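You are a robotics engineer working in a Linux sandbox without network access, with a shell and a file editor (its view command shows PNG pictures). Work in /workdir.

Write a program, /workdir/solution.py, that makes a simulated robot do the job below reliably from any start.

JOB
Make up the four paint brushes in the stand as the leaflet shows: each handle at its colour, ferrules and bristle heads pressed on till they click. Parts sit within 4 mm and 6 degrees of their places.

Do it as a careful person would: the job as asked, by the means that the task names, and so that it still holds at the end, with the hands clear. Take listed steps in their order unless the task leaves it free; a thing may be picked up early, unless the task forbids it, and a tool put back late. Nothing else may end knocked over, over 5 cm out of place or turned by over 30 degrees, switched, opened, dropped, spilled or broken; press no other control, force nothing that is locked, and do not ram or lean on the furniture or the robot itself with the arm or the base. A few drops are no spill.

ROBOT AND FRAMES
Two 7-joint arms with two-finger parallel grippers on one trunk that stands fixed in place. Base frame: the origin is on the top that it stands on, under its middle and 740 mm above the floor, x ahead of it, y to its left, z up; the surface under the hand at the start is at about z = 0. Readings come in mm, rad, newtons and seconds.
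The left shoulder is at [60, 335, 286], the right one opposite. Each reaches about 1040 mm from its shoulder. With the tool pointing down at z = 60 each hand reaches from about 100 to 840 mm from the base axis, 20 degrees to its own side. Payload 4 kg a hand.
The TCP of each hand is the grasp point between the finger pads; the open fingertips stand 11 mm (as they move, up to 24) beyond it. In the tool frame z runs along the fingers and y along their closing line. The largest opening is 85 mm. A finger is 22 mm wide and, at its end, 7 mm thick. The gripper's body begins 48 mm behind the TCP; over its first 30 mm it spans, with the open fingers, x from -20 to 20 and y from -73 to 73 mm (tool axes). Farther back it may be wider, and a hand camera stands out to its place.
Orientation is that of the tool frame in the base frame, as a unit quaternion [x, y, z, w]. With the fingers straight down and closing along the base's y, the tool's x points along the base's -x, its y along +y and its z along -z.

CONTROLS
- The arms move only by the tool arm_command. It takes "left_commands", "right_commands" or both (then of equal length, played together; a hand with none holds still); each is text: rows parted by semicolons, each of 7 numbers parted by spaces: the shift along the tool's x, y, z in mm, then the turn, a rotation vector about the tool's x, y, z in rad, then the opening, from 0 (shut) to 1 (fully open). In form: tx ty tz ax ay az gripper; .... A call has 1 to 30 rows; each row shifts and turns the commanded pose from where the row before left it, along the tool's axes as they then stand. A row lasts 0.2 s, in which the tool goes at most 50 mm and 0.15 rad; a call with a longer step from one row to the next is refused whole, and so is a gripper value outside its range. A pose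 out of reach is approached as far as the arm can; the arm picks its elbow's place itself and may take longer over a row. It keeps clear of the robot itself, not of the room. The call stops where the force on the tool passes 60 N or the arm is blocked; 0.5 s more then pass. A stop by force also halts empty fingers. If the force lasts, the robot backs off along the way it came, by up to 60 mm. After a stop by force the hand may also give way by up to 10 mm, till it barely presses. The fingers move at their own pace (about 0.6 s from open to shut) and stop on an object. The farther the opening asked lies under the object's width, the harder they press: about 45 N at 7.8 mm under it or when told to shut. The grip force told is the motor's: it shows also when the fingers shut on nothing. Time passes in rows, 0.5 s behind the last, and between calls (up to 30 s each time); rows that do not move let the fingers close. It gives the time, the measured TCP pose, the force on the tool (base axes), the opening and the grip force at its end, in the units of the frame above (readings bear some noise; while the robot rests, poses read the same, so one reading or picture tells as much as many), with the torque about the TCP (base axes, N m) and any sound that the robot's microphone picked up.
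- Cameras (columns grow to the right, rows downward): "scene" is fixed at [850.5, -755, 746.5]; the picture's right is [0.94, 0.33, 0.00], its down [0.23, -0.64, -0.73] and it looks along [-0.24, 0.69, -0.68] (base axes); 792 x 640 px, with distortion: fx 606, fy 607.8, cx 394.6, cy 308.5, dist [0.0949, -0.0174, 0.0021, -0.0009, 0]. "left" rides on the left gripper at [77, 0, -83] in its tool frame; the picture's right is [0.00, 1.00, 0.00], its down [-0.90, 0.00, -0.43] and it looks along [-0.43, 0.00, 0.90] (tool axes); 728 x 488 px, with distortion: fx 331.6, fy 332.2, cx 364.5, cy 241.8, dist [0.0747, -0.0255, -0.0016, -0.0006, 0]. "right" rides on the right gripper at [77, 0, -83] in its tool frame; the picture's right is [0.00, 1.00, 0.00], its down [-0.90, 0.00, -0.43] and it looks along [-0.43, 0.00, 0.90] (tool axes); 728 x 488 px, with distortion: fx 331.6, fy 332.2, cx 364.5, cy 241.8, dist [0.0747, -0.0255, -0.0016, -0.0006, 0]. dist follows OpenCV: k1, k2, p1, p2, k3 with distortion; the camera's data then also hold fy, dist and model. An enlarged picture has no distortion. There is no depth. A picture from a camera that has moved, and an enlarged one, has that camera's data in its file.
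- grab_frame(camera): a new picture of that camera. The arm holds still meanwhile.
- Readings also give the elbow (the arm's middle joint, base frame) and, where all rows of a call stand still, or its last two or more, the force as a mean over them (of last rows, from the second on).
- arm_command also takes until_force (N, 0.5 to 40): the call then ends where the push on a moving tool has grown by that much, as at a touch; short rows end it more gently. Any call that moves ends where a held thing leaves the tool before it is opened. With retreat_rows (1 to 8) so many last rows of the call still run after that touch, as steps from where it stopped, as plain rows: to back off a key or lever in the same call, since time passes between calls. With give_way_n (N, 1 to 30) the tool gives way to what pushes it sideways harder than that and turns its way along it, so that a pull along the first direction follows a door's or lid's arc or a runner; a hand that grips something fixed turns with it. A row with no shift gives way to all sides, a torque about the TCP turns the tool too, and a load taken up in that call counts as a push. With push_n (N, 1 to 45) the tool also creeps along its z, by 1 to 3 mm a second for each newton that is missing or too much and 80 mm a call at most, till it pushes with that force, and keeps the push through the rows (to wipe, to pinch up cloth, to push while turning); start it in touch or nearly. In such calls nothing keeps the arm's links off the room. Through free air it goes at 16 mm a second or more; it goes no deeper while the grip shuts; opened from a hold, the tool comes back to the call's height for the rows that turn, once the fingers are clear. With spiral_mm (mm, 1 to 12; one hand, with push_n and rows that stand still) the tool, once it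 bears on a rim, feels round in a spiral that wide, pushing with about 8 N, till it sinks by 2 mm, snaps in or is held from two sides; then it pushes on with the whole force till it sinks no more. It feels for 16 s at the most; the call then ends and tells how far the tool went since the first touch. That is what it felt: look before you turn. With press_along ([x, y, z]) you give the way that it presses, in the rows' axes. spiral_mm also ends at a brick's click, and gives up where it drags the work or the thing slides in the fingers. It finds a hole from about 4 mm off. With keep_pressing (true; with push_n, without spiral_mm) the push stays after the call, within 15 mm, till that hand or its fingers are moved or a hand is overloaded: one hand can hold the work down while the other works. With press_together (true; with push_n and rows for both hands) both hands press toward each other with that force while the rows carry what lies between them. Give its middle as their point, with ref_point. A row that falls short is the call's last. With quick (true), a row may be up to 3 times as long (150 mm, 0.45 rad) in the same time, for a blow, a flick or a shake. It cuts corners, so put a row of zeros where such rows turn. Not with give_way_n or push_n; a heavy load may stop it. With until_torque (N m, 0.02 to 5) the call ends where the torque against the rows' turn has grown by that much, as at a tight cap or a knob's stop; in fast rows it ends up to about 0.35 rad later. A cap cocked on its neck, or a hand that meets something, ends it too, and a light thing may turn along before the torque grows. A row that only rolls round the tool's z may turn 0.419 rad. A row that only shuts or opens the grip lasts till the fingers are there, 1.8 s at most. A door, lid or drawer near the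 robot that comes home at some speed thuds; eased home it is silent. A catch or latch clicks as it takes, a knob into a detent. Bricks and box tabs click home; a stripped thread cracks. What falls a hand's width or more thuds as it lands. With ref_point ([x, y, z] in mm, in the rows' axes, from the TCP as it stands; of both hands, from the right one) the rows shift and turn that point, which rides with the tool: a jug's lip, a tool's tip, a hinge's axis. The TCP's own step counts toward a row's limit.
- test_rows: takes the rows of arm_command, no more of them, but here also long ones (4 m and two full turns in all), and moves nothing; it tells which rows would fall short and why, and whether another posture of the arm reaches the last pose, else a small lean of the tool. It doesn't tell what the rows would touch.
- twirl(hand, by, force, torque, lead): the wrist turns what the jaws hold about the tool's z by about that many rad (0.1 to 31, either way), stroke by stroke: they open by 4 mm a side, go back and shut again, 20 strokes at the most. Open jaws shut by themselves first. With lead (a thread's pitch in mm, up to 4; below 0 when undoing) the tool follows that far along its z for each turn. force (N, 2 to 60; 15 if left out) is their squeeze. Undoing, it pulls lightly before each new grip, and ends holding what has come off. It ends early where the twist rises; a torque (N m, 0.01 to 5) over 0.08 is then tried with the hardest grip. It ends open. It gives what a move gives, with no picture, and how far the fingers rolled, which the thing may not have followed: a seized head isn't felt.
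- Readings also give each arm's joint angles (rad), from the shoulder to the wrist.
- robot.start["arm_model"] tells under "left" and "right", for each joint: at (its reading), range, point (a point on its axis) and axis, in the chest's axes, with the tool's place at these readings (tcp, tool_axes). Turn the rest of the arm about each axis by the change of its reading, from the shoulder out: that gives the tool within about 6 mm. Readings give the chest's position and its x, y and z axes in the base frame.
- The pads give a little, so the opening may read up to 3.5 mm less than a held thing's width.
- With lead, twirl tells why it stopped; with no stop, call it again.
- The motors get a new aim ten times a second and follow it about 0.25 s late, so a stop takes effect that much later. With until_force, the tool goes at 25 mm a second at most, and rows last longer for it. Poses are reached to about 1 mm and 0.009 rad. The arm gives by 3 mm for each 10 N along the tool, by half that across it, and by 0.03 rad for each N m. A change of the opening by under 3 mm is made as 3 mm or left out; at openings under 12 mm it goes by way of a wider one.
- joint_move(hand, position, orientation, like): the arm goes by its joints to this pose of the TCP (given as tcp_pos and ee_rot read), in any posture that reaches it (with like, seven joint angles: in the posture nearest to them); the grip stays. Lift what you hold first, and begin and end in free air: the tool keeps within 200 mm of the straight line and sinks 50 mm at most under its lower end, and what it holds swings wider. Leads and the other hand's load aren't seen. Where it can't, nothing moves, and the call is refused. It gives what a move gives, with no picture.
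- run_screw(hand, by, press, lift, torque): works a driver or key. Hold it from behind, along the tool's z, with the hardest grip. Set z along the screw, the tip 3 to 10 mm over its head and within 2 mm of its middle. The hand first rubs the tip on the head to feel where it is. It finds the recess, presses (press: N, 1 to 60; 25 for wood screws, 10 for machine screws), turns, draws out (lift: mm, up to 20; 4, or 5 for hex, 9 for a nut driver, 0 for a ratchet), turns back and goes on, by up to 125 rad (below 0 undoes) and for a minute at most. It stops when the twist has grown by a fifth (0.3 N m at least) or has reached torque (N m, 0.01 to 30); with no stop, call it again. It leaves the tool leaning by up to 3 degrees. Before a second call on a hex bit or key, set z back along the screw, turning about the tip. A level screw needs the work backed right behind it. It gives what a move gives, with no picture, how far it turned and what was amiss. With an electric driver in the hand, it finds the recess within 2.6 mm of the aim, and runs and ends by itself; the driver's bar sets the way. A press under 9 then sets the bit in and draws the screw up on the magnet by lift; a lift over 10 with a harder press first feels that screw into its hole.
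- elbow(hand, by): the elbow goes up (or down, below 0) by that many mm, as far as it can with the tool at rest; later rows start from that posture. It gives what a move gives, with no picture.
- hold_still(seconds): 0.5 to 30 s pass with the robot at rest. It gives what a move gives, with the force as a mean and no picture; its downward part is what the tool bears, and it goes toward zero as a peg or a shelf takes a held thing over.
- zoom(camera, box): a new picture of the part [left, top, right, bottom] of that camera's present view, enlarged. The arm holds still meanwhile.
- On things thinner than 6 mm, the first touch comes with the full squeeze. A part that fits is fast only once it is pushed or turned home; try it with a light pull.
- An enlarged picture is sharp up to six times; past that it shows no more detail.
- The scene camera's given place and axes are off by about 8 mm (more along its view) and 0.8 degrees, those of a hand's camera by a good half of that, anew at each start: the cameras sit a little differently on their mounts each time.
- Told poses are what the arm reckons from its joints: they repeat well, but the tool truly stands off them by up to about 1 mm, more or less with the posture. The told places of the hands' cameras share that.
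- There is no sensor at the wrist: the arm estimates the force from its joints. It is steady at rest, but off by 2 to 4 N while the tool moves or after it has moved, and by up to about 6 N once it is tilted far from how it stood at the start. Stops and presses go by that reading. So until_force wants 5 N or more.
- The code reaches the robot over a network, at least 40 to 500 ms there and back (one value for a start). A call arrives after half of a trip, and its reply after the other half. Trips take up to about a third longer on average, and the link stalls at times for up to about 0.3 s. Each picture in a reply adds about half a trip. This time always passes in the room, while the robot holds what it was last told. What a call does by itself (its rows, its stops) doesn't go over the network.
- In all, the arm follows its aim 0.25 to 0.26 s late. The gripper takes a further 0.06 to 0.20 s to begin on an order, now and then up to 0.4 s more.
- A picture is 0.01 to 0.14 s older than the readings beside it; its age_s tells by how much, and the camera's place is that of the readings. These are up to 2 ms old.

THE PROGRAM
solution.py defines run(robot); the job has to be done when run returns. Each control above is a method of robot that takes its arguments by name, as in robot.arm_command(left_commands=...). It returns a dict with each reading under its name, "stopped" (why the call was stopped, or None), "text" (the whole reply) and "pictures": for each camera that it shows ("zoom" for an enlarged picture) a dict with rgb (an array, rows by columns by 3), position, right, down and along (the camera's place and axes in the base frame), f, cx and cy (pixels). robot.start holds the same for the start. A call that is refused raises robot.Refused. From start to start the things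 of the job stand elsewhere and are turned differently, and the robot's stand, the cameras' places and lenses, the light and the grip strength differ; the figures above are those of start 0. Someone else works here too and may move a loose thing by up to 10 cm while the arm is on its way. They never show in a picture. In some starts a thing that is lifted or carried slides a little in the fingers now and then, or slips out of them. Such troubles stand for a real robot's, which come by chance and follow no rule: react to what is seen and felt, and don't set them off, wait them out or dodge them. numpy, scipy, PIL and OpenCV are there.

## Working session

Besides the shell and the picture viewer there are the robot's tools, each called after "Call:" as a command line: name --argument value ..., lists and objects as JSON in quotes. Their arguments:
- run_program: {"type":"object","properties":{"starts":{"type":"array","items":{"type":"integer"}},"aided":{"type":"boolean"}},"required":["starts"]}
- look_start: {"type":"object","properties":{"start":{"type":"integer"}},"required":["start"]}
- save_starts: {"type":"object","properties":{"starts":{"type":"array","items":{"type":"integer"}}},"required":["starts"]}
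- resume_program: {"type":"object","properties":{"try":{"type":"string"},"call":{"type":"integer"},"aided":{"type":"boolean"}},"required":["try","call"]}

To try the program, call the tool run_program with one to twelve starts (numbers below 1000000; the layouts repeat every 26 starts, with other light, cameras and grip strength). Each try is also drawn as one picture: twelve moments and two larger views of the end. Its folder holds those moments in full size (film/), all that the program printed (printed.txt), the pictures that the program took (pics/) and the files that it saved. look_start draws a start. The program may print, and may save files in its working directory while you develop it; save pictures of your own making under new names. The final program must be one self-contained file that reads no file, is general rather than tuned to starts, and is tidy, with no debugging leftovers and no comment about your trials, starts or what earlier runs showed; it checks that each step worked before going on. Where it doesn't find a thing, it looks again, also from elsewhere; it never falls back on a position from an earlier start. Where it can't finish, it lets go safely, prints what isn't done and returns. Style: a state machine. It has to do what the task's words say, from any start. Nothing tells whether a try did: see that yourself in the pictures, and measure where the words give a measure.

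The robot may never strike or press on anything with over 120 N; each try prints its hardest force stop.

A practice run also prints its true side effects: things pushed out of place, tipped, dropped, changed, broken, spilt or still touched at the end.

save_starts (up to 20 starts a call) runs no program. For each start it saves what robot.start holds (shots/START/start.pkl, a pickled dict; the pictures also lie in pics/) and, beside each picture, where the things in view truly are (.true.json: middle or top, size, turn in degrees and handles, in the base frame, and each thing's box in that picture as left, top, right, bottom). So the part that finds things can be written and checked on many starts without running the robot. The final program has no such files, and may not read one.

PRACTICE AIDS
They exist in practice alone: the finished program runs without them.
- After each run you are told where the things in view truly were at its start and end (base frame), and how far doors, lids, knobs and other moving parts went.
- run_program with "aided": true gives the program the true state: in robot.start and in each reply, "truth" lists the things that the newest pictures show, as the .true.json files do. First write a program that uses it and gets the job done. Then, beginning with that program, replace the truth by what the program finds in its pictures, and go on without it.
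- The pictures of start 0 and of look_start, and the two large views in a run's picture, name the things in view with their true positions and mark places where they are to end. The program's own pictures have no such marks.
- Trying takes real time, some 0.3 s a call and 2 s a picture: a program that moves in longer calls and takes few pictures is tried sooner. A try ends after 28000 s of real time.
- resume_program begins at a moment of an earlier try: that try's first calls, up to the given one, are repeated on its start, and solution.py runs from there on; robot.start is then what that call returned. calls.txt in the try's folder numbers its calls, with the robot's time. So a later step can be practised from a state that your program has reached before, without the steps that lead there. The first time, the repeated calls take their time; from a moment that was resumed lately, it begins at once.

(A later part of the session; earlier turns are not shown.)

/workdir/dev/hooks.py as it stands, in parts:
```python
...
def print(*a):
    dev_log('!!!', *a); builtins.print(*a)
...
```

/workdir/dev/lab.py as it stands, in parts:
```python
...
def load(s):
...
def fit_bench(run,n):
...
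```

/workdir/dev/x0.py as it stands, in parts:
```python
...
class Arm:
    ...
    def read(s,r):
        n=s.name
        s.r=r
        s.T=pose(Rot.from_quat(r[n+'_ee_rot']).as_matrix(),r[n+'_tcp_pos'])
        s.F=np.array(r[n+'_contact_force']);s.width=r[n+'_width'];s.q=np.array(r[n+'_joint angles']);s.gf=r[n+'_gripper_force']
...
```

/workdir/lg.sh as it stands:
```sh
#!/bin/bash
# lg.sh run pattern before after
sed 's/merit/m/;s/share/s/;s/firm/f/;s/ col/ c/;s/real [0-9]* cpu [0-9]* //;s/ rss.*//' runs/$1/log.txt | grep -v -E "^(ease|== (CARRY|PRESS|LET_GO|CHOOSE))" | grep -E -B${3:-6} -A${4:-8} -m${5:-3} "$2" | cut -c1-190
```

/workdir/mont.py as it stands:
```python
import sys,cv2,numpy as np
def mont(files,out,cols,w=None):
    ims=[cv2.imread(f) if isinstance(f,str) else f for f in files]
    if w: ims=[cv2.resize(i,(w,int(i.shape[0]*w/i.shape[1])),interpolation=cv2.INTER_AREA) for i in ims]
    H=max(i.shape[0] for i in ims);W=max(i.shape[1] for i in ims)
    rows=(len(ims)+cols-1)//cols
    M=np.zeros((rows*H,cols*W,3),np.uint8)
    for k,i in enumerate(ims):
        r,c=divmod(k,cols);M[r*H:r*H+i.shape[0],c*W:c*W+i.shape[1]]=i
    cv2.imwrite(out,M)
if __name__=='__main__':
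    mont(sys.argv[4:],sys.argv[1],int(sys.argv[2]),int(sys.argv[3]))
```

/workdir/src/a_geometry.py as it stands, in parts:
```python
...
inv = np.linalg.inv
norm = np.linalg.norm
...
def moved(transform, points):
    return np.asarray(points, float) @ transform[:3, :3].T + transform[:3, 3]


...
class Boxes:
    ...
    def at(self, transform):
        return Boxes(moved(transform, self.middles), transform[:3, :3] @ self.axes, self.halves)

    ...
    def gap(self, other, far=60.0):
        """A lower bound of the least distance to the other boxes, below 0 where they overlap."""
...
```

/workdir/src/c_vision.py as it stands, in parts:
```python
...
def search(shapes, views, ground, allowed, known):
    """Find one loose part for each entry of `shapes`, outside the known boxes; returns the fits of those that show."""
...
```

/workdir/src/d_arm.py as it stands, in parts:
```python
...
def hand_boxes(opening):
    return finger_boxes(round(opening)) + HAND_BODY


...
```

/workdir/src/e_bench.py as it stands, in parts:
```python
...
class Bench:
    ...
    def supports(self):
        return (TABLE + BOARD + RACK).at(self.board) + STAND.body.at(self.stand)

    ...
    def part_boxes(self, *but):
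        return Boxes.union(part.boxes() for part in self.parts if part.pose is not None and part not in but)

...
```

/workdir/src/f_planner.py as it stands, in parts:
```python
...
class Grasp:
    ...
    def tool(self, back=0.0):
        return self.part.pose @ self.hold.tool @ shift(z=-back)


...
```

Call:
run_program --starts '[1001,1002,1003,1004,1005,1006]' --aided true

```text
start 1001: the program ran to its end; ended at 1329 s after 761 calls; force stops 0; side effects: none; picture: runs/027_start1001/film.png
truly, at the start (base frame, mm): blue brush handle middle [482.0, -375.0, 17.0], turned 90.0 degrees; orange brush handle middle [482.0, -270.0, 17.0], turned 90.0 degrees; yellow brush handle middle [481.0, 240.0, 17.0], turned 90.0 degrees; red brush handle middle [481.0, 330.0, 17.0], turned 90.0 degrees; double tin ferrule middle [634.0, -430.0, 18.0], turned -61.0 degrees; twin bristle head middle [633.0, 30.0, 44.0], turned 90.0 degrees; twin bristle head middle [691.0, 46.0, 15.0], turned 61.0 degrees; wide tin ferrule middle [617.0, -244.0, 18.0], turned -40.0 degrees; wide bristle head middle [633.0, 176.0, 44.0], turned 90.0 degrees; medium tin ferrule middle [677.0, -156.0, 18.0], turned -171.0 degrees; medium bristle head middle [633.0, 262.0, 44.0], turned 90.0 degrees; narrow tin ferrule middle [604.0, -85.0, 18.0], turned 3.0 degrees; narrow bristle head middle [633.0, 330.0, 44.0], turned 90.0 degrees; brush stand middle [483.0, -15.0, 40.0], turned 90.0 degrees; brush job board middle [533.0, -15.0, 9.0], turned 90.0 degrees; brush leaflet middle [194.0, -30.0, 133.0], turned 91.0 degrees
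truly, at the end (base frame, mm): blue brush handle middle [483.0, -140.0, 102.0], turned -90.0 degrees; orange brush handle middle [483.0, -40.0, 102.0], turned -90.0 degrees; yellow brush handle middle [483.0, 45.0, 102.0], turned 90.0 degrees; red brush handle middle [483.0, 113.0, 102.0], turned -90.0 degrees; double tin ferrule middle [483.0, -140.0, 185.0], turned 90.0 degrees; twin bristle head middle [483.0, -121.0, 218.0], turned 90.0 degrees; twin bristle head middle [483.0, -159.0, 217.0], turned 90.0 degrees; wide tin ferrule middle [483.0, -40.0, 185.0], turned 90.0 degrees; wide bristle head middle [483.0, -40.0, 218.0], turned 90.0 degrees; medium tin ferrule middle [483.0, 45.0, 185.0], turned 90.0 degrees; medium bristle head middle [483.0, 45.0, 218.0], turned 90.0 degrees; narrow tin ferrule middle [483.0, 113.0, 185.0], turned 90.0 degrees; narrow bristle head middle [483.0, 113.0, 218.0], turned 90.0 degrees
CARRY: the yellow handle slipped out of the left hand
CARRY: the red handle slipped out of the left hand
PICK: the left hand met something 21 mm short of the yellow handle
PICK: the right hand met something 20 mm short of the yellow handle
PICK: the right hand met something 21 mm short of the yellow handle
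PICK: the left hand met something 21 mm short of the yellow handle
PICK: the left hand met something 8 mm short of the yellow handle
All four brushes are made up.

start 1002: the program ran to its end; ended at 1319 s after 768 calls; force stops 0; side effects: none; picture: runs/027_start1002/film.png
truly, at the start (base frame, mm): blue brush handle middle [217.0, -181.0, 17.0], turned 45.0 degrees; orange brush handle middle [291.0, -107.0, 17.0], turned 45.0 degrees; yellow brush handle middle [652.0, 253.0, 17.0], turned 45.0 degrees; red brush handle middle [715.0, 317.0, 17.0], turned 45.0 degrees; double tin ferrule middle [317.0, -343.0, 18.0], turned -43.0 degrees; twin bristle head middle [585.0, 8.0, 44.0], turned 53.0 degrees; twin bristle head middle [658.0, -11.0, 15.0], turned -41.0 degrees; wide tin ferrule middle [407.0, -221.0, 18.0], turned 12.0 degrees; wide bristle head middle [713.0, 101.0, 44.0], turned 45.0 degrees; medium tin ferrule middle [449.0, -103.0, 18.0], turned -142.0 degrees; medium bristle head middle [774.0, 162.0, 44.0], turned 45.0 degrees; narrow tin ferrule middle [561.0, -50.0, 18.0], turned 84.0 degrees; narrow bristle head middle [822.0, 209.0, 44.0], turned 45.0 degrees; brush leaflet middle [340.0, 287.0, 133.0], turned 42.0 degrees; brush stand middle [472.0, 72.0, 40.0], turned 45.0 degrees; brush job board middle [508.0, 37.0, 9.0], turned 45.0 degrees
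truly, at the end (base frame, mm): blue brush handle middle [384.0, -16.0, 102.0], turned -135.0 degrees; orange brush handle middle [455.0, 54.0, 102.0], turned -135.0 degrees; yellow brush handle middle [514.0, 114.0, 102.0], turned -135.0 degrees; red brush handle middle [563.0, 162.0, 102.0], turned 46.0 degrees; double tin ferrule middle [384.0, -16.0, 185.0], turned 45.0 degrees; twin bristle head middle [398.0, -3.0, 218.0], turned 45.0 degrees; twin bristle head middle [370.0, -30.0, 218.0], turned 45.0 degrees; wide tin ferrule middle [455.0, 54.0, 185.0], turned 45.0 degrees; wide bristle head middle [455.0, 54.0, 218.0], turned 45.0 degrees; medium tin ferrule middle [515.0, 114.0, 185.0], turned 45.0 degrees; medium bristle head middle [515.0, 114.0, 218.0], turned 45.0 degrees; narrow tin ferrule middle [563.0, 162.0, 185.0], turned 46.0 degrees; narrow bristle head middle [563.0, 162.0, 218.0], turned 45.0 degrees; brush leaflet middle [340.0, 287.0, 133.0], turned 42.0 degrees; brush stand middle [473.0, 72.0, 40.0], turned 45.0 degrees
CARRY: the yellow handle slipped out of the left hand
CARRY: the red handle slipped out of the left hand
PICK: the right hand shut to 22 mm on the red handle, not 19
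PICK: the left hand shut to 22 mm on the red handle, not 19
PICK: the right hand shut to 22 mm on the red handle, not 19
PICK: the left hand shut to 22 mm on the red handle, not 19
PICK: the right hand shut to 22 mm on the red handle, not 19
PICK: the left hand shut to 22 mm on the red handle, not 19
PICK: the right hand shut to 22 mm on the red handle, not 19
PICK: the left hand shut to 22 mm on the red handle, not 19
All four brushes are made up.

start 1003: the program ran to its end; ended at 1145 s after 611 calls; force stops 0; side effects: none; picture: runs/027_start1003/film.png
truly, at the start (base frame, mm): blue brush handle middle [217.0, -181.0, 17.0], turned 45.0 degrees; orange brush handle middle [291.0, -107.0, 17.0], turned 45.0 degrees; yellow brush handle middle [652.0, 253.0, 17.0], turned 45.0 degrees; red brush handle middle [715.0, 317.0, 17.0], turned 45.0 degrees; double tin ferrule middle [347.0, -313.0, 18.0], turned 9.0 degrees; twin bristle head middle [610.0, -3.0, 44.0], turned 45.0 degrees; twin bristle head middle [667.0, -23.0, 15.0], turned 112.0 degrees; wide tin ferrule middle [421.0, -182.0, 18.0], turned 22.0 degrees; wide bristle head middle [713.0, 101.0, 44.0], turned 45.0 degrees; medium tin ferrule middle [499.0, -147.0, 18.0], turned -100.0 degrees; medium bristle head middle [774.0, 162.0, 44.0], turned 45.0 degrees; narrow tin ferrule middle [510.0, -67.0, 18.0], turned -36.0 degrees; narrow bristle head middle [822.0, 209.0, 44.0], turned 45.0 degrees; brush leaflet middle [367.0, 337.0, 133.0], turned 41.0 degrees; brush stand middle [472.0, 72.0, 40.0], turned 45.0 degrees; brush job board middle [508.0, 37.0, 9.0], turned 45.0 degrees
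truly, at the end (base frame, mm): blue brush handle middle [383.0, -16.0, 102.0], turned -135.0 degrees; orange brush handle middle [502.0, -32.0, 17.0], turned -48.0 degrees; yellow brush handle middle [550.0, 53.0, 20.0], turned -47.0 degrees; red brush handle middle [563.0, 162.0, 102.0], turned -135.0 degrees; double tin ferrule middle [347.0, -313.0, 18.0], turned 9.0 degrees; twin bristle head middle [610.0, -3.0, 44.0], turned 45.0 degrees; twin bristle head middle [667.0, -23.0, 15.0], turned 112.0 degrees; wide tin ferrule middle [421.0, -182.0, 18.0], turned 22.0 degrees; wide bristle head middle [713.0, 101.0, 44.0], turned 45.0 degrees; medium tin ferrule middle [499.0, -147.0, 18.0], turned -100.0 degrees; medium bristle head middle [774.0, 162.0, 44.0], turned 45.0 degrees; narrow tin ferrule middle [510.0, -67.0, 18.0], turned -36.0 degrees; narrow bristle head middle [822.0, 210.0, 44.0], turned 45.0 degrees; brush leaflet middle [367.0, 337.0, 133.0], turned 41.0 degrees; brush stand middle [472.0, 72.0, 40.0], turned 45.0 degrees
CARRY: the orange handle slipped out of the left hand
CARRY: the yellow handle slipped out of the left hand
CARRY: the red handle slipped out of the left hand
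PICK: the right hand met something 14 mm short of the orange handle
PICK: the left hand met something 13 mm short of the orange handle
PICK: the right hand met something 14 mm short of the orange handle
PICK: the right hand met something 15 mm short of the orange handle
PICK: the left hand met something 14 mm short of the orange handle
PICK: the right hand met something 12 mm short of the orange handle
PICK: the right hand shut to 21 mm on the yellow handle, not 19
PICK: the left hand shut to 21 mm on the yellow handle, not 19
PICK: the right hand shut to 21 mm on the yellow handle, not 19
PICK: the left hand shut to 21 mm on the yellow handle, not 19
PICK: the right hand shut to 21 mm on the yellow handle, not 19
PICK: the left hand shut to 21 mm on the yellow handle, not 19
PICK: the left hand shut to 21 mm on the yellow handle, not 19
PICK: the right hand shut to 21 mm on the yellow handle, not 19
PICK: the left hand shut to 21 mm on the yellow handle, not 19
PICK: the right hand shut to 21 mm on the yellow handle, not 19
PICK: the right hand shut to 22 mm on the yellow handle, not 19
PICK: the left hand shut to 21 mm on the yellow handle, not 19
PICK: the left hand shut to 21 mm on the yellow handle, not 19
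PICK: the left hand shut to 21 mm on the yellow handle, not 19
PICK: the right hand shut to 22 mm on the yellow handle, not 19
PICK: the right hand shut to 21 mm on the yellow handle, not 19
PICK: the left hand shut to 21 mm on the yellow handle, not 19
Not home: orange handle, yellow handle, double ferrule, wide ferrule, medium ferrule, narrow ferrule, first twin head, second twin head, wide head, medium head, narrow head

start 1004: the program ran to its end; ended at 1538 s after 692 calls; force stops 0; side effects: none; picture: runs/027_start1004/film.png
truly, at the start (base frame, mm): blue brush handle middle [712.0, -243.0, 17.0], turned 135.0 degrees; orange brush handle middle [637.0, -169.0, 17.0], turned 135.0 degrees; yellow brush handle middle [277.0, 192.0, 17.0], turned 135.0 degrees; red brush handle middle [213.0, 256.0, 17.0], turned 135.0 degrees; double tin ferrule middle [819.0, -192.0, 18.0], turned 141.0 degrees; twin bristle head middle [533.0, 150.0, 44.0], turned 135.0 degrees; twin bristle head middle [570.0, 210.0, 14.0], turned -149.0 degrees; wide tin ferrule middle [741.0, -58.0, 26.0], turned 135.0 degrees; wide bristle head middle [429.0, 254.0, 44.0], turned 135.0 degrees; medium tin ferrule middle [697.0, 33.0, 18.0], turned 15.0 degrees; medium bristle head middle [368.0, 315.0, 44.0], turned 135.0 degrees; narrow tin ferrule middle [666.0, 97.0, 18.0], turned 180.0 degrees; narrow bristle head middle [321.0, 362.0, 44.0], turned 135.0 degrees; brush leaflet middle [280.0, -153.0, 133.0], turned 136.0 degrees; brush stand middle [458.0, 13.0, 40.0], turned 135.0 degrees; brush job board middle [494.0, 48.0, 9.0], turned 135.0 degrees
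truly, at the end (base frame, mm): blue brush handle middle [368.0, -33.0, 19.0], turned -112.0 degrees; orange brush handle middle [476.0, -5.0, 102.0], turned -45.0 degrees; yellow brush handle middle [415.0, 55.0, 102.0], turned -45.0 degrees; red brush handle middle [367.0, 103.0, 102.0], turned -45.0 degrees; double tin ferrule middle [819.0, -192.0, 18.0], turned 141.0 degrees; twin bristle head middle [533.0, 150.0, 44.0], turned 135.0 degrees; twin bristle head middle [570.0, 210.0, 14.0], turned -149.0 degrees; wide tin ferrule middle [741.0, -58.0, 26.0], turned 135.0 degrees; wide bristle head middle [429.0, 254.0, 44.0], turned 135.0 degrees; medium tin ferrule middle [697.0, 33.0, 18.0], turned 15.0 degrees; medium bristle head middle [368.0, 315.0, 44.0], turned 135.0 degrees; narrow tin ferrule middle [666.0, 97.0, 18.0], turned 180.0 degrees; narrow bristle head middle [321.0, 362.0, 44.0], turned 135.0 degrees; brush leaflet middle [280.0, -153.0, 133.0], turned 136.0 degrees
CARRY: the yellow handle slipped out of the right hand
PICK: the right hand met something 12 mm short of the blue handle
CARRY: the blue handle slipped out of the right hand
PICK: the left hand shut to 22 mm on the blue handle, not 19
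PICK: the left hand shut to 22 mm on the blue handle, not 19
PICK: the right hand shut to 22 mm on the blue handle, not 19
PICK: the left hand shut to 22 mm on the blue handle, not 19
PICK: the right hand shut to 22 mm on the blue handle, not 19
PICK: the left hand shut to 21 mm on the blue handle, not 19
PICK: the left hand shut to 22 mm on the blue handle, not 19
PICK: the right hand shut to 22 mm on the blue handle, not 19
PICK: the left hand shut to 21 mm on the blue handle, not 19
PICK: the left hand shut to 22 mm on the blue handle, not 19
PICK: the right hand shut to 21 mm on the blue handle, not 19
PICK: the left hand shut to 22 mm on the blue handle, not 19
PICK: the right hand shut to 22 mm on the blue handle, not 19
PICK: the left hand shut to 22 mm on the blue handle, not 19
PICK: the left hand shut to 22 mm on the blue handle, not 19
PICK: the right hand shut to 22 mm on the blue handle, not 19
PICK: the left hand shut to 22 mm on the blue handle, not 19
PICK: the right hand shut to 22 mm on the blue handle, not 19
PICK: the left hand shut to 22 mm on the blue handle, not 19
PICK: the right hand shut to 22 mm on the blue handle, not 19
PICK: the left hand shut to 22 mm on the blue handle, not 19
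PICK: the left hand shut to 22 mm on the blue handle, not 19
PICK: the right hand shut to 22 mm on the blue handle, not 19
Not home: blue handle, double ferrule, wide ferrule, medium ferrule, narrow ferrule, first twin head, second twin head, wide head, medium head, narrow head

start 1005: the program ran to its end; ended at 1009 s after 594 calls; force stops 0; side effects: none; picture: runs/027_start1005/film.png
truly, at the start (base frame, mm): blue brush handle middle [482.0, -375.0, 17.0], turned 90.0 degrees; orange brush handle middle [482.0, -270.0, 17.0], turned 90.0 degrees; yellow brush handle middle [482.0, 240.0, 17.0], turned 90.0 degrees; red brush handle middle [482.0, 330.0, 17.0], turned 90.0 degrees; double tin ferrule middle [693.0, -439.0, 18.0], turned 158.0 degrees; twin bristle head middle [687.0, 12.0, 15.0], turned 27.0 degrees; twin bristle head middle [706.0, 97.0, 13.0], turned 77.0 degrees; wide tin ferrule middle [633.0, -265.0, 26.0], turned 90.0 degrees; wide bristle head middle [633.0, 176.0, 44.0], turned 90.0 degrees; medium tin ferrule middle [694.0, -215.0, 18.0], turned 141.0 degrees; medium bristle head middle [633.0, 262.0, 44.0], turned 90.0 degrees; narrow tin ferrule middle [562.0, -154.0, 18.0], turned 87.0 degrees; narrow bristle head middle [633.0, 329.0, 44.0], turned 90.0 degrees; brush leaflet middle [226.0, 23.0, 133.0], turned 89.0 degrees; brush stand middle [483.0, -15.0, 40.0], turned 90.0 degrees; brush job board middle [533.0, -15.0, 9.0], turned 90.0 degrees
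truly, at the end (base frame, mm): blue brush handle middle [483.0, -140.0, 102.0], turned -90.0 degrees; orange brush handle middle [483.0, -40.0, 102.0], turned -90.0 degrees; yellow brush handle middle [483.0, 45.0, 102.0], turned -90.0 degrees; red brush handle middle [483.0, 113.0, 102.0], turned -90.0 degrees; double tin ferrule middle [483.0, -140.0, 185.0], turned 90.0 degrees; twin bristle head middle [483.0, -121.0, 217.0], turned 90.0 degrees; twin bristle head middle [483.0, -160.0, 218.0], turned 90.0 degrees; wide tin ferrule middle [483.0, -40.0, 185.0], turned 90.0 degrees; wide bristle head middle [483.0, -39.0, 218.0], turned 90.0 degrees; medium tin ferrule middle [483.0, 45.0, 185.0], turned 91.0 degrees; medium bristle head middle [483.0, 45.0, 218.0], turned 90.0 degrees; narrow tin ferrule middle [483.0, 113.0, 185.0], turned 90.0 degrees; narrow bristle head middle [483.0, 113.0, 218.0], turned 90.0 degrees; brush leaflet middle [226.0, 23.0, 133.0], turned 89.0 degrees
CARRY: the orange handle slipped out of the right hand
CARRY: the red handle slipped out of the left hand
All four brushes are made up.

start 1006: the program ran to its end; ended at 1047 s after 548 calls; force stops 0; side effects: none; picture: runs/027_start1006/film.png
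truly, at the start (base frame, mm): blue brush handle middle [482.0, -375.0, 17.0], turned 90.0 degrees; orange brush handle middle [482.0, -270.0, 17.0], turned 90.0 degrees; yellow brush handle middle [482.0, 240.0, 17.0], turned 90.0 degrees; red brush handle middle [482.0, 330.0, 17.0], turned 90.0 degrees; double tin ferrule middle [604.0, -370.0, 18.0], turned -70.0 degrees; twin bristle head middle [681.0, 76.0, 15.0], turned 30.0 degrees; twin bristle head middle [685.0, 137.0, 15.0], turned -93.0 degrees; wide tin ferrule middle [615.0, -243.0, 18.0], turned -33.0 degrees; wide bristle head middle [633.0, 176.0, 44.0], turned 90.0 degrees; medium tin ferrule middle [588.0, -189.0, 18.0], turned -163.0 degrees; medium bristle head middle [633.0, 262.0, 44.0], turned 90.0 degrees; narrow tin ferrule middle [640.0, -128.0, 18.0], turned 78.0 degrees; narrow bristle head middle [633.0, 330.0, 44.0], turned 90.0 degrees; brush leaflet middle [191.0, -23.0, 133.0], turned 90.0 degrees; brush stand middle [483.0, -15.0, 40.0], turned 90.0 degrees; brush job board middle [533.0, -15.0, 9.0], turned 90.0 degrees
truly, at the end (base frame, mm): blue brush handle middle [483.0, -140.0, 102.0], turned -90.0 degrees; orange brush handle middle [483.0, -40.0, 102.0], turned -90.0 degrees; yellow brush handle middle [483.0, 45.0, 102.0], turned -90.0 degrees; red brush handle middle [483.0, 113.0, 102.0], turned -90.0 degrees; double tin ferrule middle [483.0, -140.0, 185.0], turned 90.0 degrees; twin bristle head middle [483.0, -159.0, 218.0], turned 90.0 degrees; twin bristle head middle [483.0, -120.0, 218.0], turned 90.0 degrees; wide tin ferrule middle [483.0, -40.0, 185.0], turned 90.0 degrees; wide bristle head middle [483.0, -40.0, 218.0], turned 90.0 degrees; medium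 tin ferrule middle [483.0, 45.0, 185.0], turned 90.0 degrees; medium bristle head middle [483.0, 45.0, 218.0], turned 90.0 degrees; narrow tin ferrule middle [483.0, 113.0, 185.0], turned 90.0 degrees; narrow bristle head middle [483.0, 113.0, 218.0], turned 90.0 degrees
All four brushes are made up.
```

```bash
cd /workdir; ./lg.sh 027_start1001 'met something' 3 0 5; echo; ./lg.sh 027_start1003 'met something' 3 0 3; ./lg.sh 027_start1004 'met something' 3 0 1
```

```text
== APPROACH yellow handle left clock 418 call 234
   fit 31 track yellow handle m 0.67 s 0.66 f 0.43 c 0.92 seen 613 at [-89.9 114.5  17.4] err [-0.1  0.   0.3] tilt 90.0/90 
== PICK yellow handle left clock 430 call 239
!!! PICK: the left hand met something 21 mm short of the yellow handle
--
   elbow 16.54 [-35.1  24.   11.8] [0.3 0. ]
   fit 32 track yellow handle m 0.68 s 0.66 f 0.43 c 0.94 seen 698 at [-89.1 114.6  17.3] err [0.7 0.1 0.2] tilt 90.0/90 
== PICK yellow handle right clock 462 call 255
!!! PICK: the right hand met something 20 mm short of the yellow handle
--
   elbow 14.72 [ 23.9 -22.    8.9] [0.5 0.1]
   fit 33 track yellow handle m 0.67 s 0.65 f 0.45 c 0.91 seen 621 at [-89.3 114.6  17.4] err [0.6 0.1 0.3] tilt 90.2/90 
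== PICK yellow handle right clock 480 call 267
!!! PICK: the right hand met something 21 mm short of the yellow handle
--
== APPROACH yellow handle left clock 487 call 274
   fit 34 track yellow handle m 0.66 s 0.65 f 0.44 c 0.91 seen 727 at [-89.9 114.2  17.4] err [ 0.  -0.3  0.3] tilt 90.0/90 
== PICK yellow handle left clock 500 call 278
!!! PICK: the left hand met something 21 mm short of the yellow handle
--
== APPROACH yellow handle left clock 505 call 285
   fit 35 track yellow handle m 0.67 s 0.62 f 0.46 c 0.93 seen 631 at [-89.5 114.2  17.4] err [ 0.4 -0.3  0.4] tilt 89.9/90 
== PICK yellow handle left clock 514 call 289
!!! PICK: the left hand met something 8 mm short of the yellow handle

== APPROACH orange handle right clock 382 call 211
   fit 30 track orange handle m 0.67 s 0.61 f 0.58 c 0.82 seen 625 at [ 94.8 -52.7  17.4] err [ 0.3 -0.2 -0.1] tilt 89.8/90 
== PICK orange handle right clock 411 call 215
!!! PICK: the right hand met something 14 mm short of the orange handle
--
   elbow 16.39 [-28.2 -34.8  13. ] [0.6 0.2]
   fit 31 track orange handle m 0.62 s 0.64 f 0.57 c 0.64 seen 572 at [ 94.4 -52.3  17.6] err [-0.   0.2  0.1] tilt 90.0/90 
== PICK orange handle left clock 441 call 231
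!!! PICK: the left hand met something 13 mm short of the orange handle
--
== APPROACH orange handle right clock 446 call 238
   fit 33 track orange handle m 0.68 s 0.64 f 0.56 c 0.84 seen 645 at [ 94.9 -52.9  17.5] err [ 0.4 -0.4 -0.1] tilt 89.9/90 
== PICK orange handle right clock 471 call 245
!!! PICK: the right hand met something 14 mm short of the orange handle
== APPROACH blue handle right clock 256 call 122
   fit 22 track blue handle m 0.64 s 0.56 f 0.55 c 0.82 seen 715 at [  -2.8 -360.1   17.1] err [-0.7  0.1 -0.4] tilt 89.7/90 
== PICK blue handle right clock 272 call 129
!!! PICK: the right hand met something 12 mm short of the blue handle
```

```bash
cd /workdir && cat > /tmp/a.py <<'E'
exec(open('/workdir/dev/lab.py').read())
import re
for run,n,name,calls in (('027_start1001',31,'yellow handle',(238,245)),('027_start1001',35,'yellow handle',(288,294)),('027_start1003',30,'orange handle',(214,221)),('027_start1004',22,'blue handle',(128,135))):
    b=fit_bench(run,n);d=pickle.load(open(f'runs/{run}/fits/{n:03d}.pkl','rb'));p=b.N[name];p.pose=d['pose']
    a=min(b.arms,key=lambda a:norm(a.tool[:3,3]-p.middle))
    print(run,n,a.name,'open',a.opening,'tool in board',(inv(b.board)@a.tool)[:3].T.round(2).tolist(),'part z',(inv(b.board)@p.pose)[:3,2],'x',(inv(b.board)@p.pose)[:3,0])
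    print('   tool in part',(inv(p.pose)@a.tool)[:3].T.round(2).tolist())
    for l in open(f'runs/{run}/trace.txt'):
        w=l.split()
        if calls[0]<=int(w[0])<=calls[1] and w[1]==a.name[0]:
            v=np.array(re.search(r'\[(.*?)\]',l)[1].split(),float);F=np.array(re.search(r'F \[(.*?)\]',l)[1].split(),float)
            T=a.tool.copy();T[:3,3]=v
            print('   ',w[0],'board',moved(inv(b.board),v),'part',moved(inv(p.pose),v),'F',F@b.board[:3,:3],re.search(r'w \S+',l)[0],'gap',round(hand_boxes(a.opening).at(T).gap(b.supports()+b.part_boxes(p)),1))
E
python /tmp/a.py; ls runs/027_start1001/fits | head -3; python mont.py m1.png 1 1300 runs/027_start1001/fits/031_track.jpg runs/027_start1003/fits/030_track.jpg
```

```text
027_start1001 31 left open 42.5 tool in board [[-0.16, -0.97, -0.16], [-0.99, 0.16, 0.0], [0.02, 0.16, -0.99], [-84.31, 136.5, 105.54]] part z [-0.19 -0.98 -0.  ] x [ 0.98 -0.19  0.  ]
   tool in part [[0.03, -0.16, 0.99], [-1.0, 0.0, 0.03], [-0.01, -0.99, -0.16], [1.48, 88.13, 58.81]]
    240 board [-84.61 139.48  77.54] part [ 0.62 60.13 55.94] F [ 0.3 -1.6  0. ] w 42.5 gap 21.5
    241 board [-85.01 139.98  77.64] part [ 0.14 60.23 55.52] F [ 0.5 -1.1  0.4] w 42.5 gap 21.8
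    242 board [-85.21 142.77  57.54] part [-0.58 40.13 52.82] F [-0.3 -0.8  2.6] w 42.5 gap 7.8
    243 board [-85.11 143.17  57.44] part [-0.56 40.03 52.41] F [-0.3 -0.9  2.9] w 42.5 gap 7.7
    244 board [-86.01 135.7  105.94] part [-0.04 88.53 59.91] F [-0.8  0.  -0.8] w 42.5 gap 33.8
027_start1001 35 left open 35.1 tool in board [[0.18, 0.93, -0.31], [0.98, -0.19, -0.0], [-0.06, -0.3, -0.95], [-77.54, 175.28, 97.42]] part z [-0.19 -0.98  0.  ] x [ 0.98 -0.19 -0.  ]
   tool in part [[0.01, -0.3, -0.95], [1.0, 0.0, 0.01], [-0.0, -0.95, 0.3], [0.29, 80.2, 19.49]]
    290 board [-79.87 165.67  69.72] part [-0.17 52.48 29.28] F [ 1.  -0.1  1.3] w 35.1 gap 9.8
    291 board [-81.08 158.05  45.13] part [ 0.08 27.86 36.91] F [ 2.2 -0.4  1.4] w 35.1 gap 6.2
    292 board [-80.78 158.15  45.43] part [ 0.35 28.16 36.75] F [ 2.1 -0.2  1.1] w 35.1 gap 5.9
    293 board [-78.15 174.28  98.12] part [-0.12 80.9  20.58] F [ 1.2 -1.3 -0.3] w 35.1 gap 24.4
027_start1003 30 right open 42.2 tool in board [[0.04, 1.0, -0.01], [1.0, -0.04, -0.0], [-0.0, -0.01, -1.0], [95.18, -16.76, 88.34]] part z [-0.05 -1.    0.  ] x [ 1.   -0.05  0.  ]
   tool in part [[-0.01, -0.0, -1.0], [1.0, -0.0, -0.01], [-0.0, -1.0, 0.0], [-1.37, 71.06, 45.77]]
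    216 board [ 96.86 -16.9   59.74] part [ 0.26 42.45 45.73] F [-1.34 -0.22  1.5 ] w 42.2 gap 19.6
    217 board [ 95.94 -17.55  49.14] part [-0.65 31.85 46.39] F [-1.76 -1.49  3.  ] w 42.2 gap 17.5
    219 board [ 96.08 -17.55  49.14] part [-0.51 31.85 46.38] F [-1.69 -1.7   2.8 ] w 42.2 gap 17.6
    220 board [ 96.94 -15.98  88.34] part [ 0.35 71.05 44.89] F [-1.27 -1.7   0.3 ] w 42.2 gap 29.3
027_start1004 22 right open 42.9 tool in board [[1.0, -0.0, -0.0], [-0.0, -1.0, -0.0], [-0.0, 0.0, -1.0], [33.88, -360.53, 88.15]] part z [-1. -0.  0.] x [ 0. -1. -0.]
   tool in part [[0.0, 0.0, -1.0], [1.0, -0.0, 0.0], [-0.0, -1.0, -0.0], [0.42, 71.17, 45.11]]
    130 board [  32.84 -360.02   59.25] part [-0.06 42.27 46.05] F [ 0.    1.13 -0.8 ] w 42.9 gap 28.0
    131 board [  33.13 -360.87   46.25] part [ 0.79 29.27 45.71] F [-0.64  0.92  0.2 ] w 42.9 gap 15.0
    133 board [  32.78 -360.37   46.15] part [ 0.29 29.17 46.06] F [ 0.28 -0.57  0.8 ] w 42.9 gap 14.9
    134 board [  33.11 -359.61   87.95] part [-0.5  70.97 45.89] F [-2.33  0.36 -2.5 ] w 42.9 gap 46.4
001.pkl
001_scene.jpg
002.pkl
```

View /workdir/m1.png

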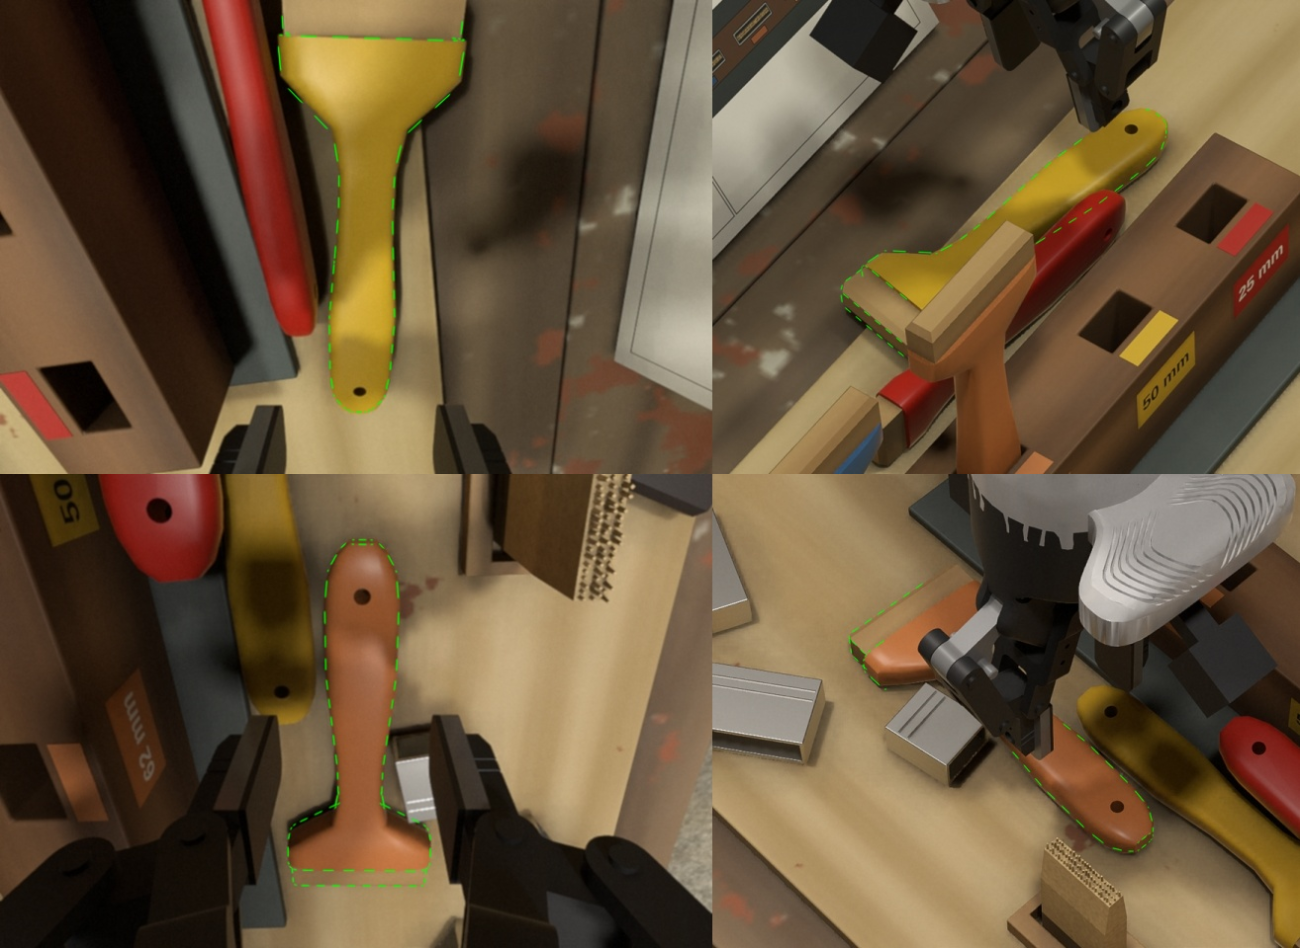

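```bash
cd /workdir && grep -E "handle m|test drop|SURVEY|met some" runs/027_start1001/log.txt | sed 's/merit/m/;s/share/s/;s/firm/f/;s/real.*//' | sed -n '9,32p' | cut -c1-150; echo; grep -E "handle m|test drop|SURVEY|met some" runs/027_start1003/log.txt | sed 's/merit/m/;s/share/s/;s/firm/f/;s/real.*//' | sed -n '9,34p' | cut -c1-150; echo;  ./lg.sh 027_start1004 'met something' 0 4 1
```

```text
   fit 19 seated orange handle m 0.56 s 0.56 f 0.51 col 0.60 seen 544 at [ -0.2 -24.8 101.1] err [-0.1  0.8 -1. ] tilt 0.3/0 
   fit 20 track yellow handle m 0.68 s 0.63 f 0.58 col 0.83 seen 746 at [ -1.7 254.3  17.2] err [-0.1  0.   0.2] tilt 89.8/90 
!!! test drop yellow handle [-48.4 111.1  87.2]
   fit 21 found yellow handle m 0.77 s 0.75 f 0.62 col 0.94 seen 582 at [-87.7 114.1  17.2] err [ 0.2 -0.3  0.1] tilt 89.9/90 
   fit 22 track red handle m 0.68 s 0.65 f 0.59 col 0.82 seen 639 at [ -2.1 344.2  17.1] err [-0.6 -0.1  0.2] tilt 89.8/90 
!!! test drop red handle [-46.4  45.9 105.5]
   fit 23 inplace red handle m 0.07 s 0.06 f 0.06 col 0.09 seen 617 at [ -1.  125.9 103.1] err [62.9 63.5 80. ] tilt 2.3/89 
== SURVEY red handle left 
== SURVEY red handle left 
   fit 25 track blue handle m 0.64 s 0.60 f 0.55 col 0.78 seen 608 at [  -1.8 -360.4   17.4] err [-0.1  0.3  0. ] tilt 89.7/90 
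   fit 26 grip blue handle m 0.54 s 0.65 f 0.51 col 0.47 seen 501 at [  29.2 -242.3  151.4] err [-0.3 -1.6  0.1] tilt 46.7/46 
   fit 27 grip blue handle m 0.63 s 0.57 f 0.50 col 0.81 seen 514 at [   1.5 -124.8  164.7] err [-0.3  0.8 -1.5] tilt 1.3/1 
   fit 29 seated blue handle m 0.59 s 0.54 f 0.51 col 0.72 seen 619 at [  -0.1 -124.8  101.1] err [ 0.1  0.9 -1.1] tilt 0.5/0 
== SURVEY blue handle left 
== SURVEY blue handle left 
   fit 31 track yellow handle m 0.67 s 0.66 f 0.43 col 0.92 seen 613 at [-89.9 114.5  17.4] err [-0.1  0.   0.3] tilt 90.0/90 
!!! PICK: the left hand met something 21 mm short of the yellow handle
   fit 32 track yellow handle m 0.68 s 0.66 f 0.43 col 0.94 seen 698 at [-89.1 114.6  17.3] err [0.7 0.1 0.2] tilt 90.0/90 
!!! PICK: the right hand met something 20 mm short of the yellow handle
   fit 33 track yellow handle m 0.67 s 0.65 f 0.45 col 0.91 seen 621 at [-89.3 114.6  17.4] err [0.6 0.1 0.3] tilt 90.2/90 
!!! PICK: the right hand met something 21 mm short of the yellow handle
   fit 34 track yellow handle m 0.66 s 0.65 f 0.44 col 0.91 seen 727 at [-89.9 114.2  17.4] err [ 0.  -0.3  0.3] tilt 90.0/90 
!!! PICK: the left hand met something 21 mm short of the yellow handle
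   fit 35 track yellow handle m 0.67 s 0.62 f 0.46 col 0.93 seen 631 at [-89.5 114.2  17.4] err [ 0.4 -0.3  0.4] tilt 89.9/90 

   fit 17 track yellow handle m 0.69 s 0.70 f 0.54 col 0.83 seen 452 at [ -3.4 255.1  17.1] err [-1.3  0.4 -0.4] tilt 89.8/90 
!!! test drop yellow handle [ 56.7  48.2 108.3]
   fit 18 found yellow handle m 0.72 s 0.72 f 0.58 col 0.84 seen 708 at [65.9 41.8 21. ] err [ 0.1 -0.3  0.5] tilt 89.5/89 
   fit 19 track blue handle m 0.65 s 0.55 f 0.50 col 0.89 seen 862 at [  -1.6 -359.4   17.2] err [-1.   0.4 -0.5] tilt 89.8/90 
   fit 20 grip blue handle m 0.65 s 0.64 f 0.48 col 0.83 seen 460 at [ 129.1 -239.5  106.9] err [-0.7  0.3  1.3] tilt 70.4/69 
   fit 21 grip blue handle m 0.63 s 0.57 f 0.50 col 0.83 seen 538 at [   1.  -124.9  164.4] err [-0.4  0.1 -1.2] tilt 1.4/1 
   fit 23 seated blue handle m 0.54 s 0.54 f 0.45 col 0.64 seen 615 at [  -0.  -125.4  101.1] err [ 0.7  0.3 -1.5] tilt 0.3/0 
   fit 24 track red handle m 0.75 s 0.75 f 0.57 col 0.92 seen 495 at [ -3.7 344.8  17.1] err [-0.5  0.3 -0.4] tilt 89.7/90 
!!! test drop red handle [45.  99.9 97.1]
   fit 25 inplace red handle m 0.14 s 0.13 f 0.12 col 0.17 seen 624 at [  1.7 128.  102.4] err [-46.2  18.8  61.9] tilt 1.1/101 
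== SURVEY red handle left 
== SURVEY red handle left 
   fit 27 track yellow handle m 0.62 s 0.67 f 0.56 col 0.62 seen 1848 at [66.2 41.8 20.5] err [-0.3  0.4 -0.1] tilt 89.7/89 
   fit 28 track yellow handle m 0.52 s 0.58 f 0.41 col 0.58 seen 696 at [66.2 41.4 19.3] err [-0.3  0.  -1.3] tilt 90.0/89 
   fit 29 found red handle m 0.61 s 0.71 f 0.61 col 0.76 seen 535 at [ 46.9 108.7  38.4] err [-1.  -0.5 -2.2] tilt 101.9/101 
   fit 30 track orange handle m 0.67 s 0.61 f 0.58 col 0.82 seen 625 at [ 94.8 -52.7  17.4] err [ 0.3 -0.2 -0.1] tilt 89.8/90 
!!! PICK: the right hand met something 14 mm short of the orange handle
   fit 31 track orange handle m 0.62 s 0.64 f 0.57 col 0.64 seen 572 at [ 94.4 -52.3  17.6] err [-0.   0.2  0.1] tilt 90.0/90 
!!! PICK: the left hand met something 13 mm short of the orange handle
   fit 32 track red handle m 0.64 s 0.66 f 0.38 col 0.88 seen 407 at [ 47.5 115.5  22.9] err [ -7.4  -2.2 -14.6] tilt 93.8/101 
   fit 33 track orange handle m 0.68 s 0.64 f 0.56 col 0.84 seen 645 at [ 94.9 -52.9  17.5] err [ 0.4 -0.4 -0.1] tilt 89.9/90 
!!! PICK: the right hand met something 14 mm short of the orange handle
   fit 34 track orange handle m 0.69 s 0.61 f 0.59 col 0.87 seen 672 at [ 94.9 -52.8  17.4] err [ 0.5 -0.2 -0.2] tilt 89.7/90 
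!!! PICK: the right hand met something 15 mm short of the orange handle
   fit 35 track red handle m 0.27 s 0.34 f 0.27 col 0.22 seen 382 at [ 43.7 114.3  24.4] err [-26.  -18.3  -8.1] tilt 89.8/101 
   fit 36 found red handle m 0.60 s 0.72 f 0.55 col 0.77 seen 323 at [ 63.8 130.5  21.5] err [ -5.9  -2.1 -11. ] tilt 102.7/101 

!!! PICK: the right hand met something 12 mm short of the blue handle
== RECOVER blue handle right clock 277 call 131
   fit 23 track blue handle m 0.12 s 0.12 f 0.04 c 0.21 seen 708 at [  -0.7 -361.9   17.2] err [37.5 24.4 -0.3] tilt 89.7/90 
   fit 24 found blue handle m 0.66 s 0.57 f 0.55 c 0.85 seen 584 at [ -37.8 -386.5   17.2] err [ 0.4 -0.3 -0.3] tilt 89.7/90 
== APPROACH red handle right clock 281 call 136
```

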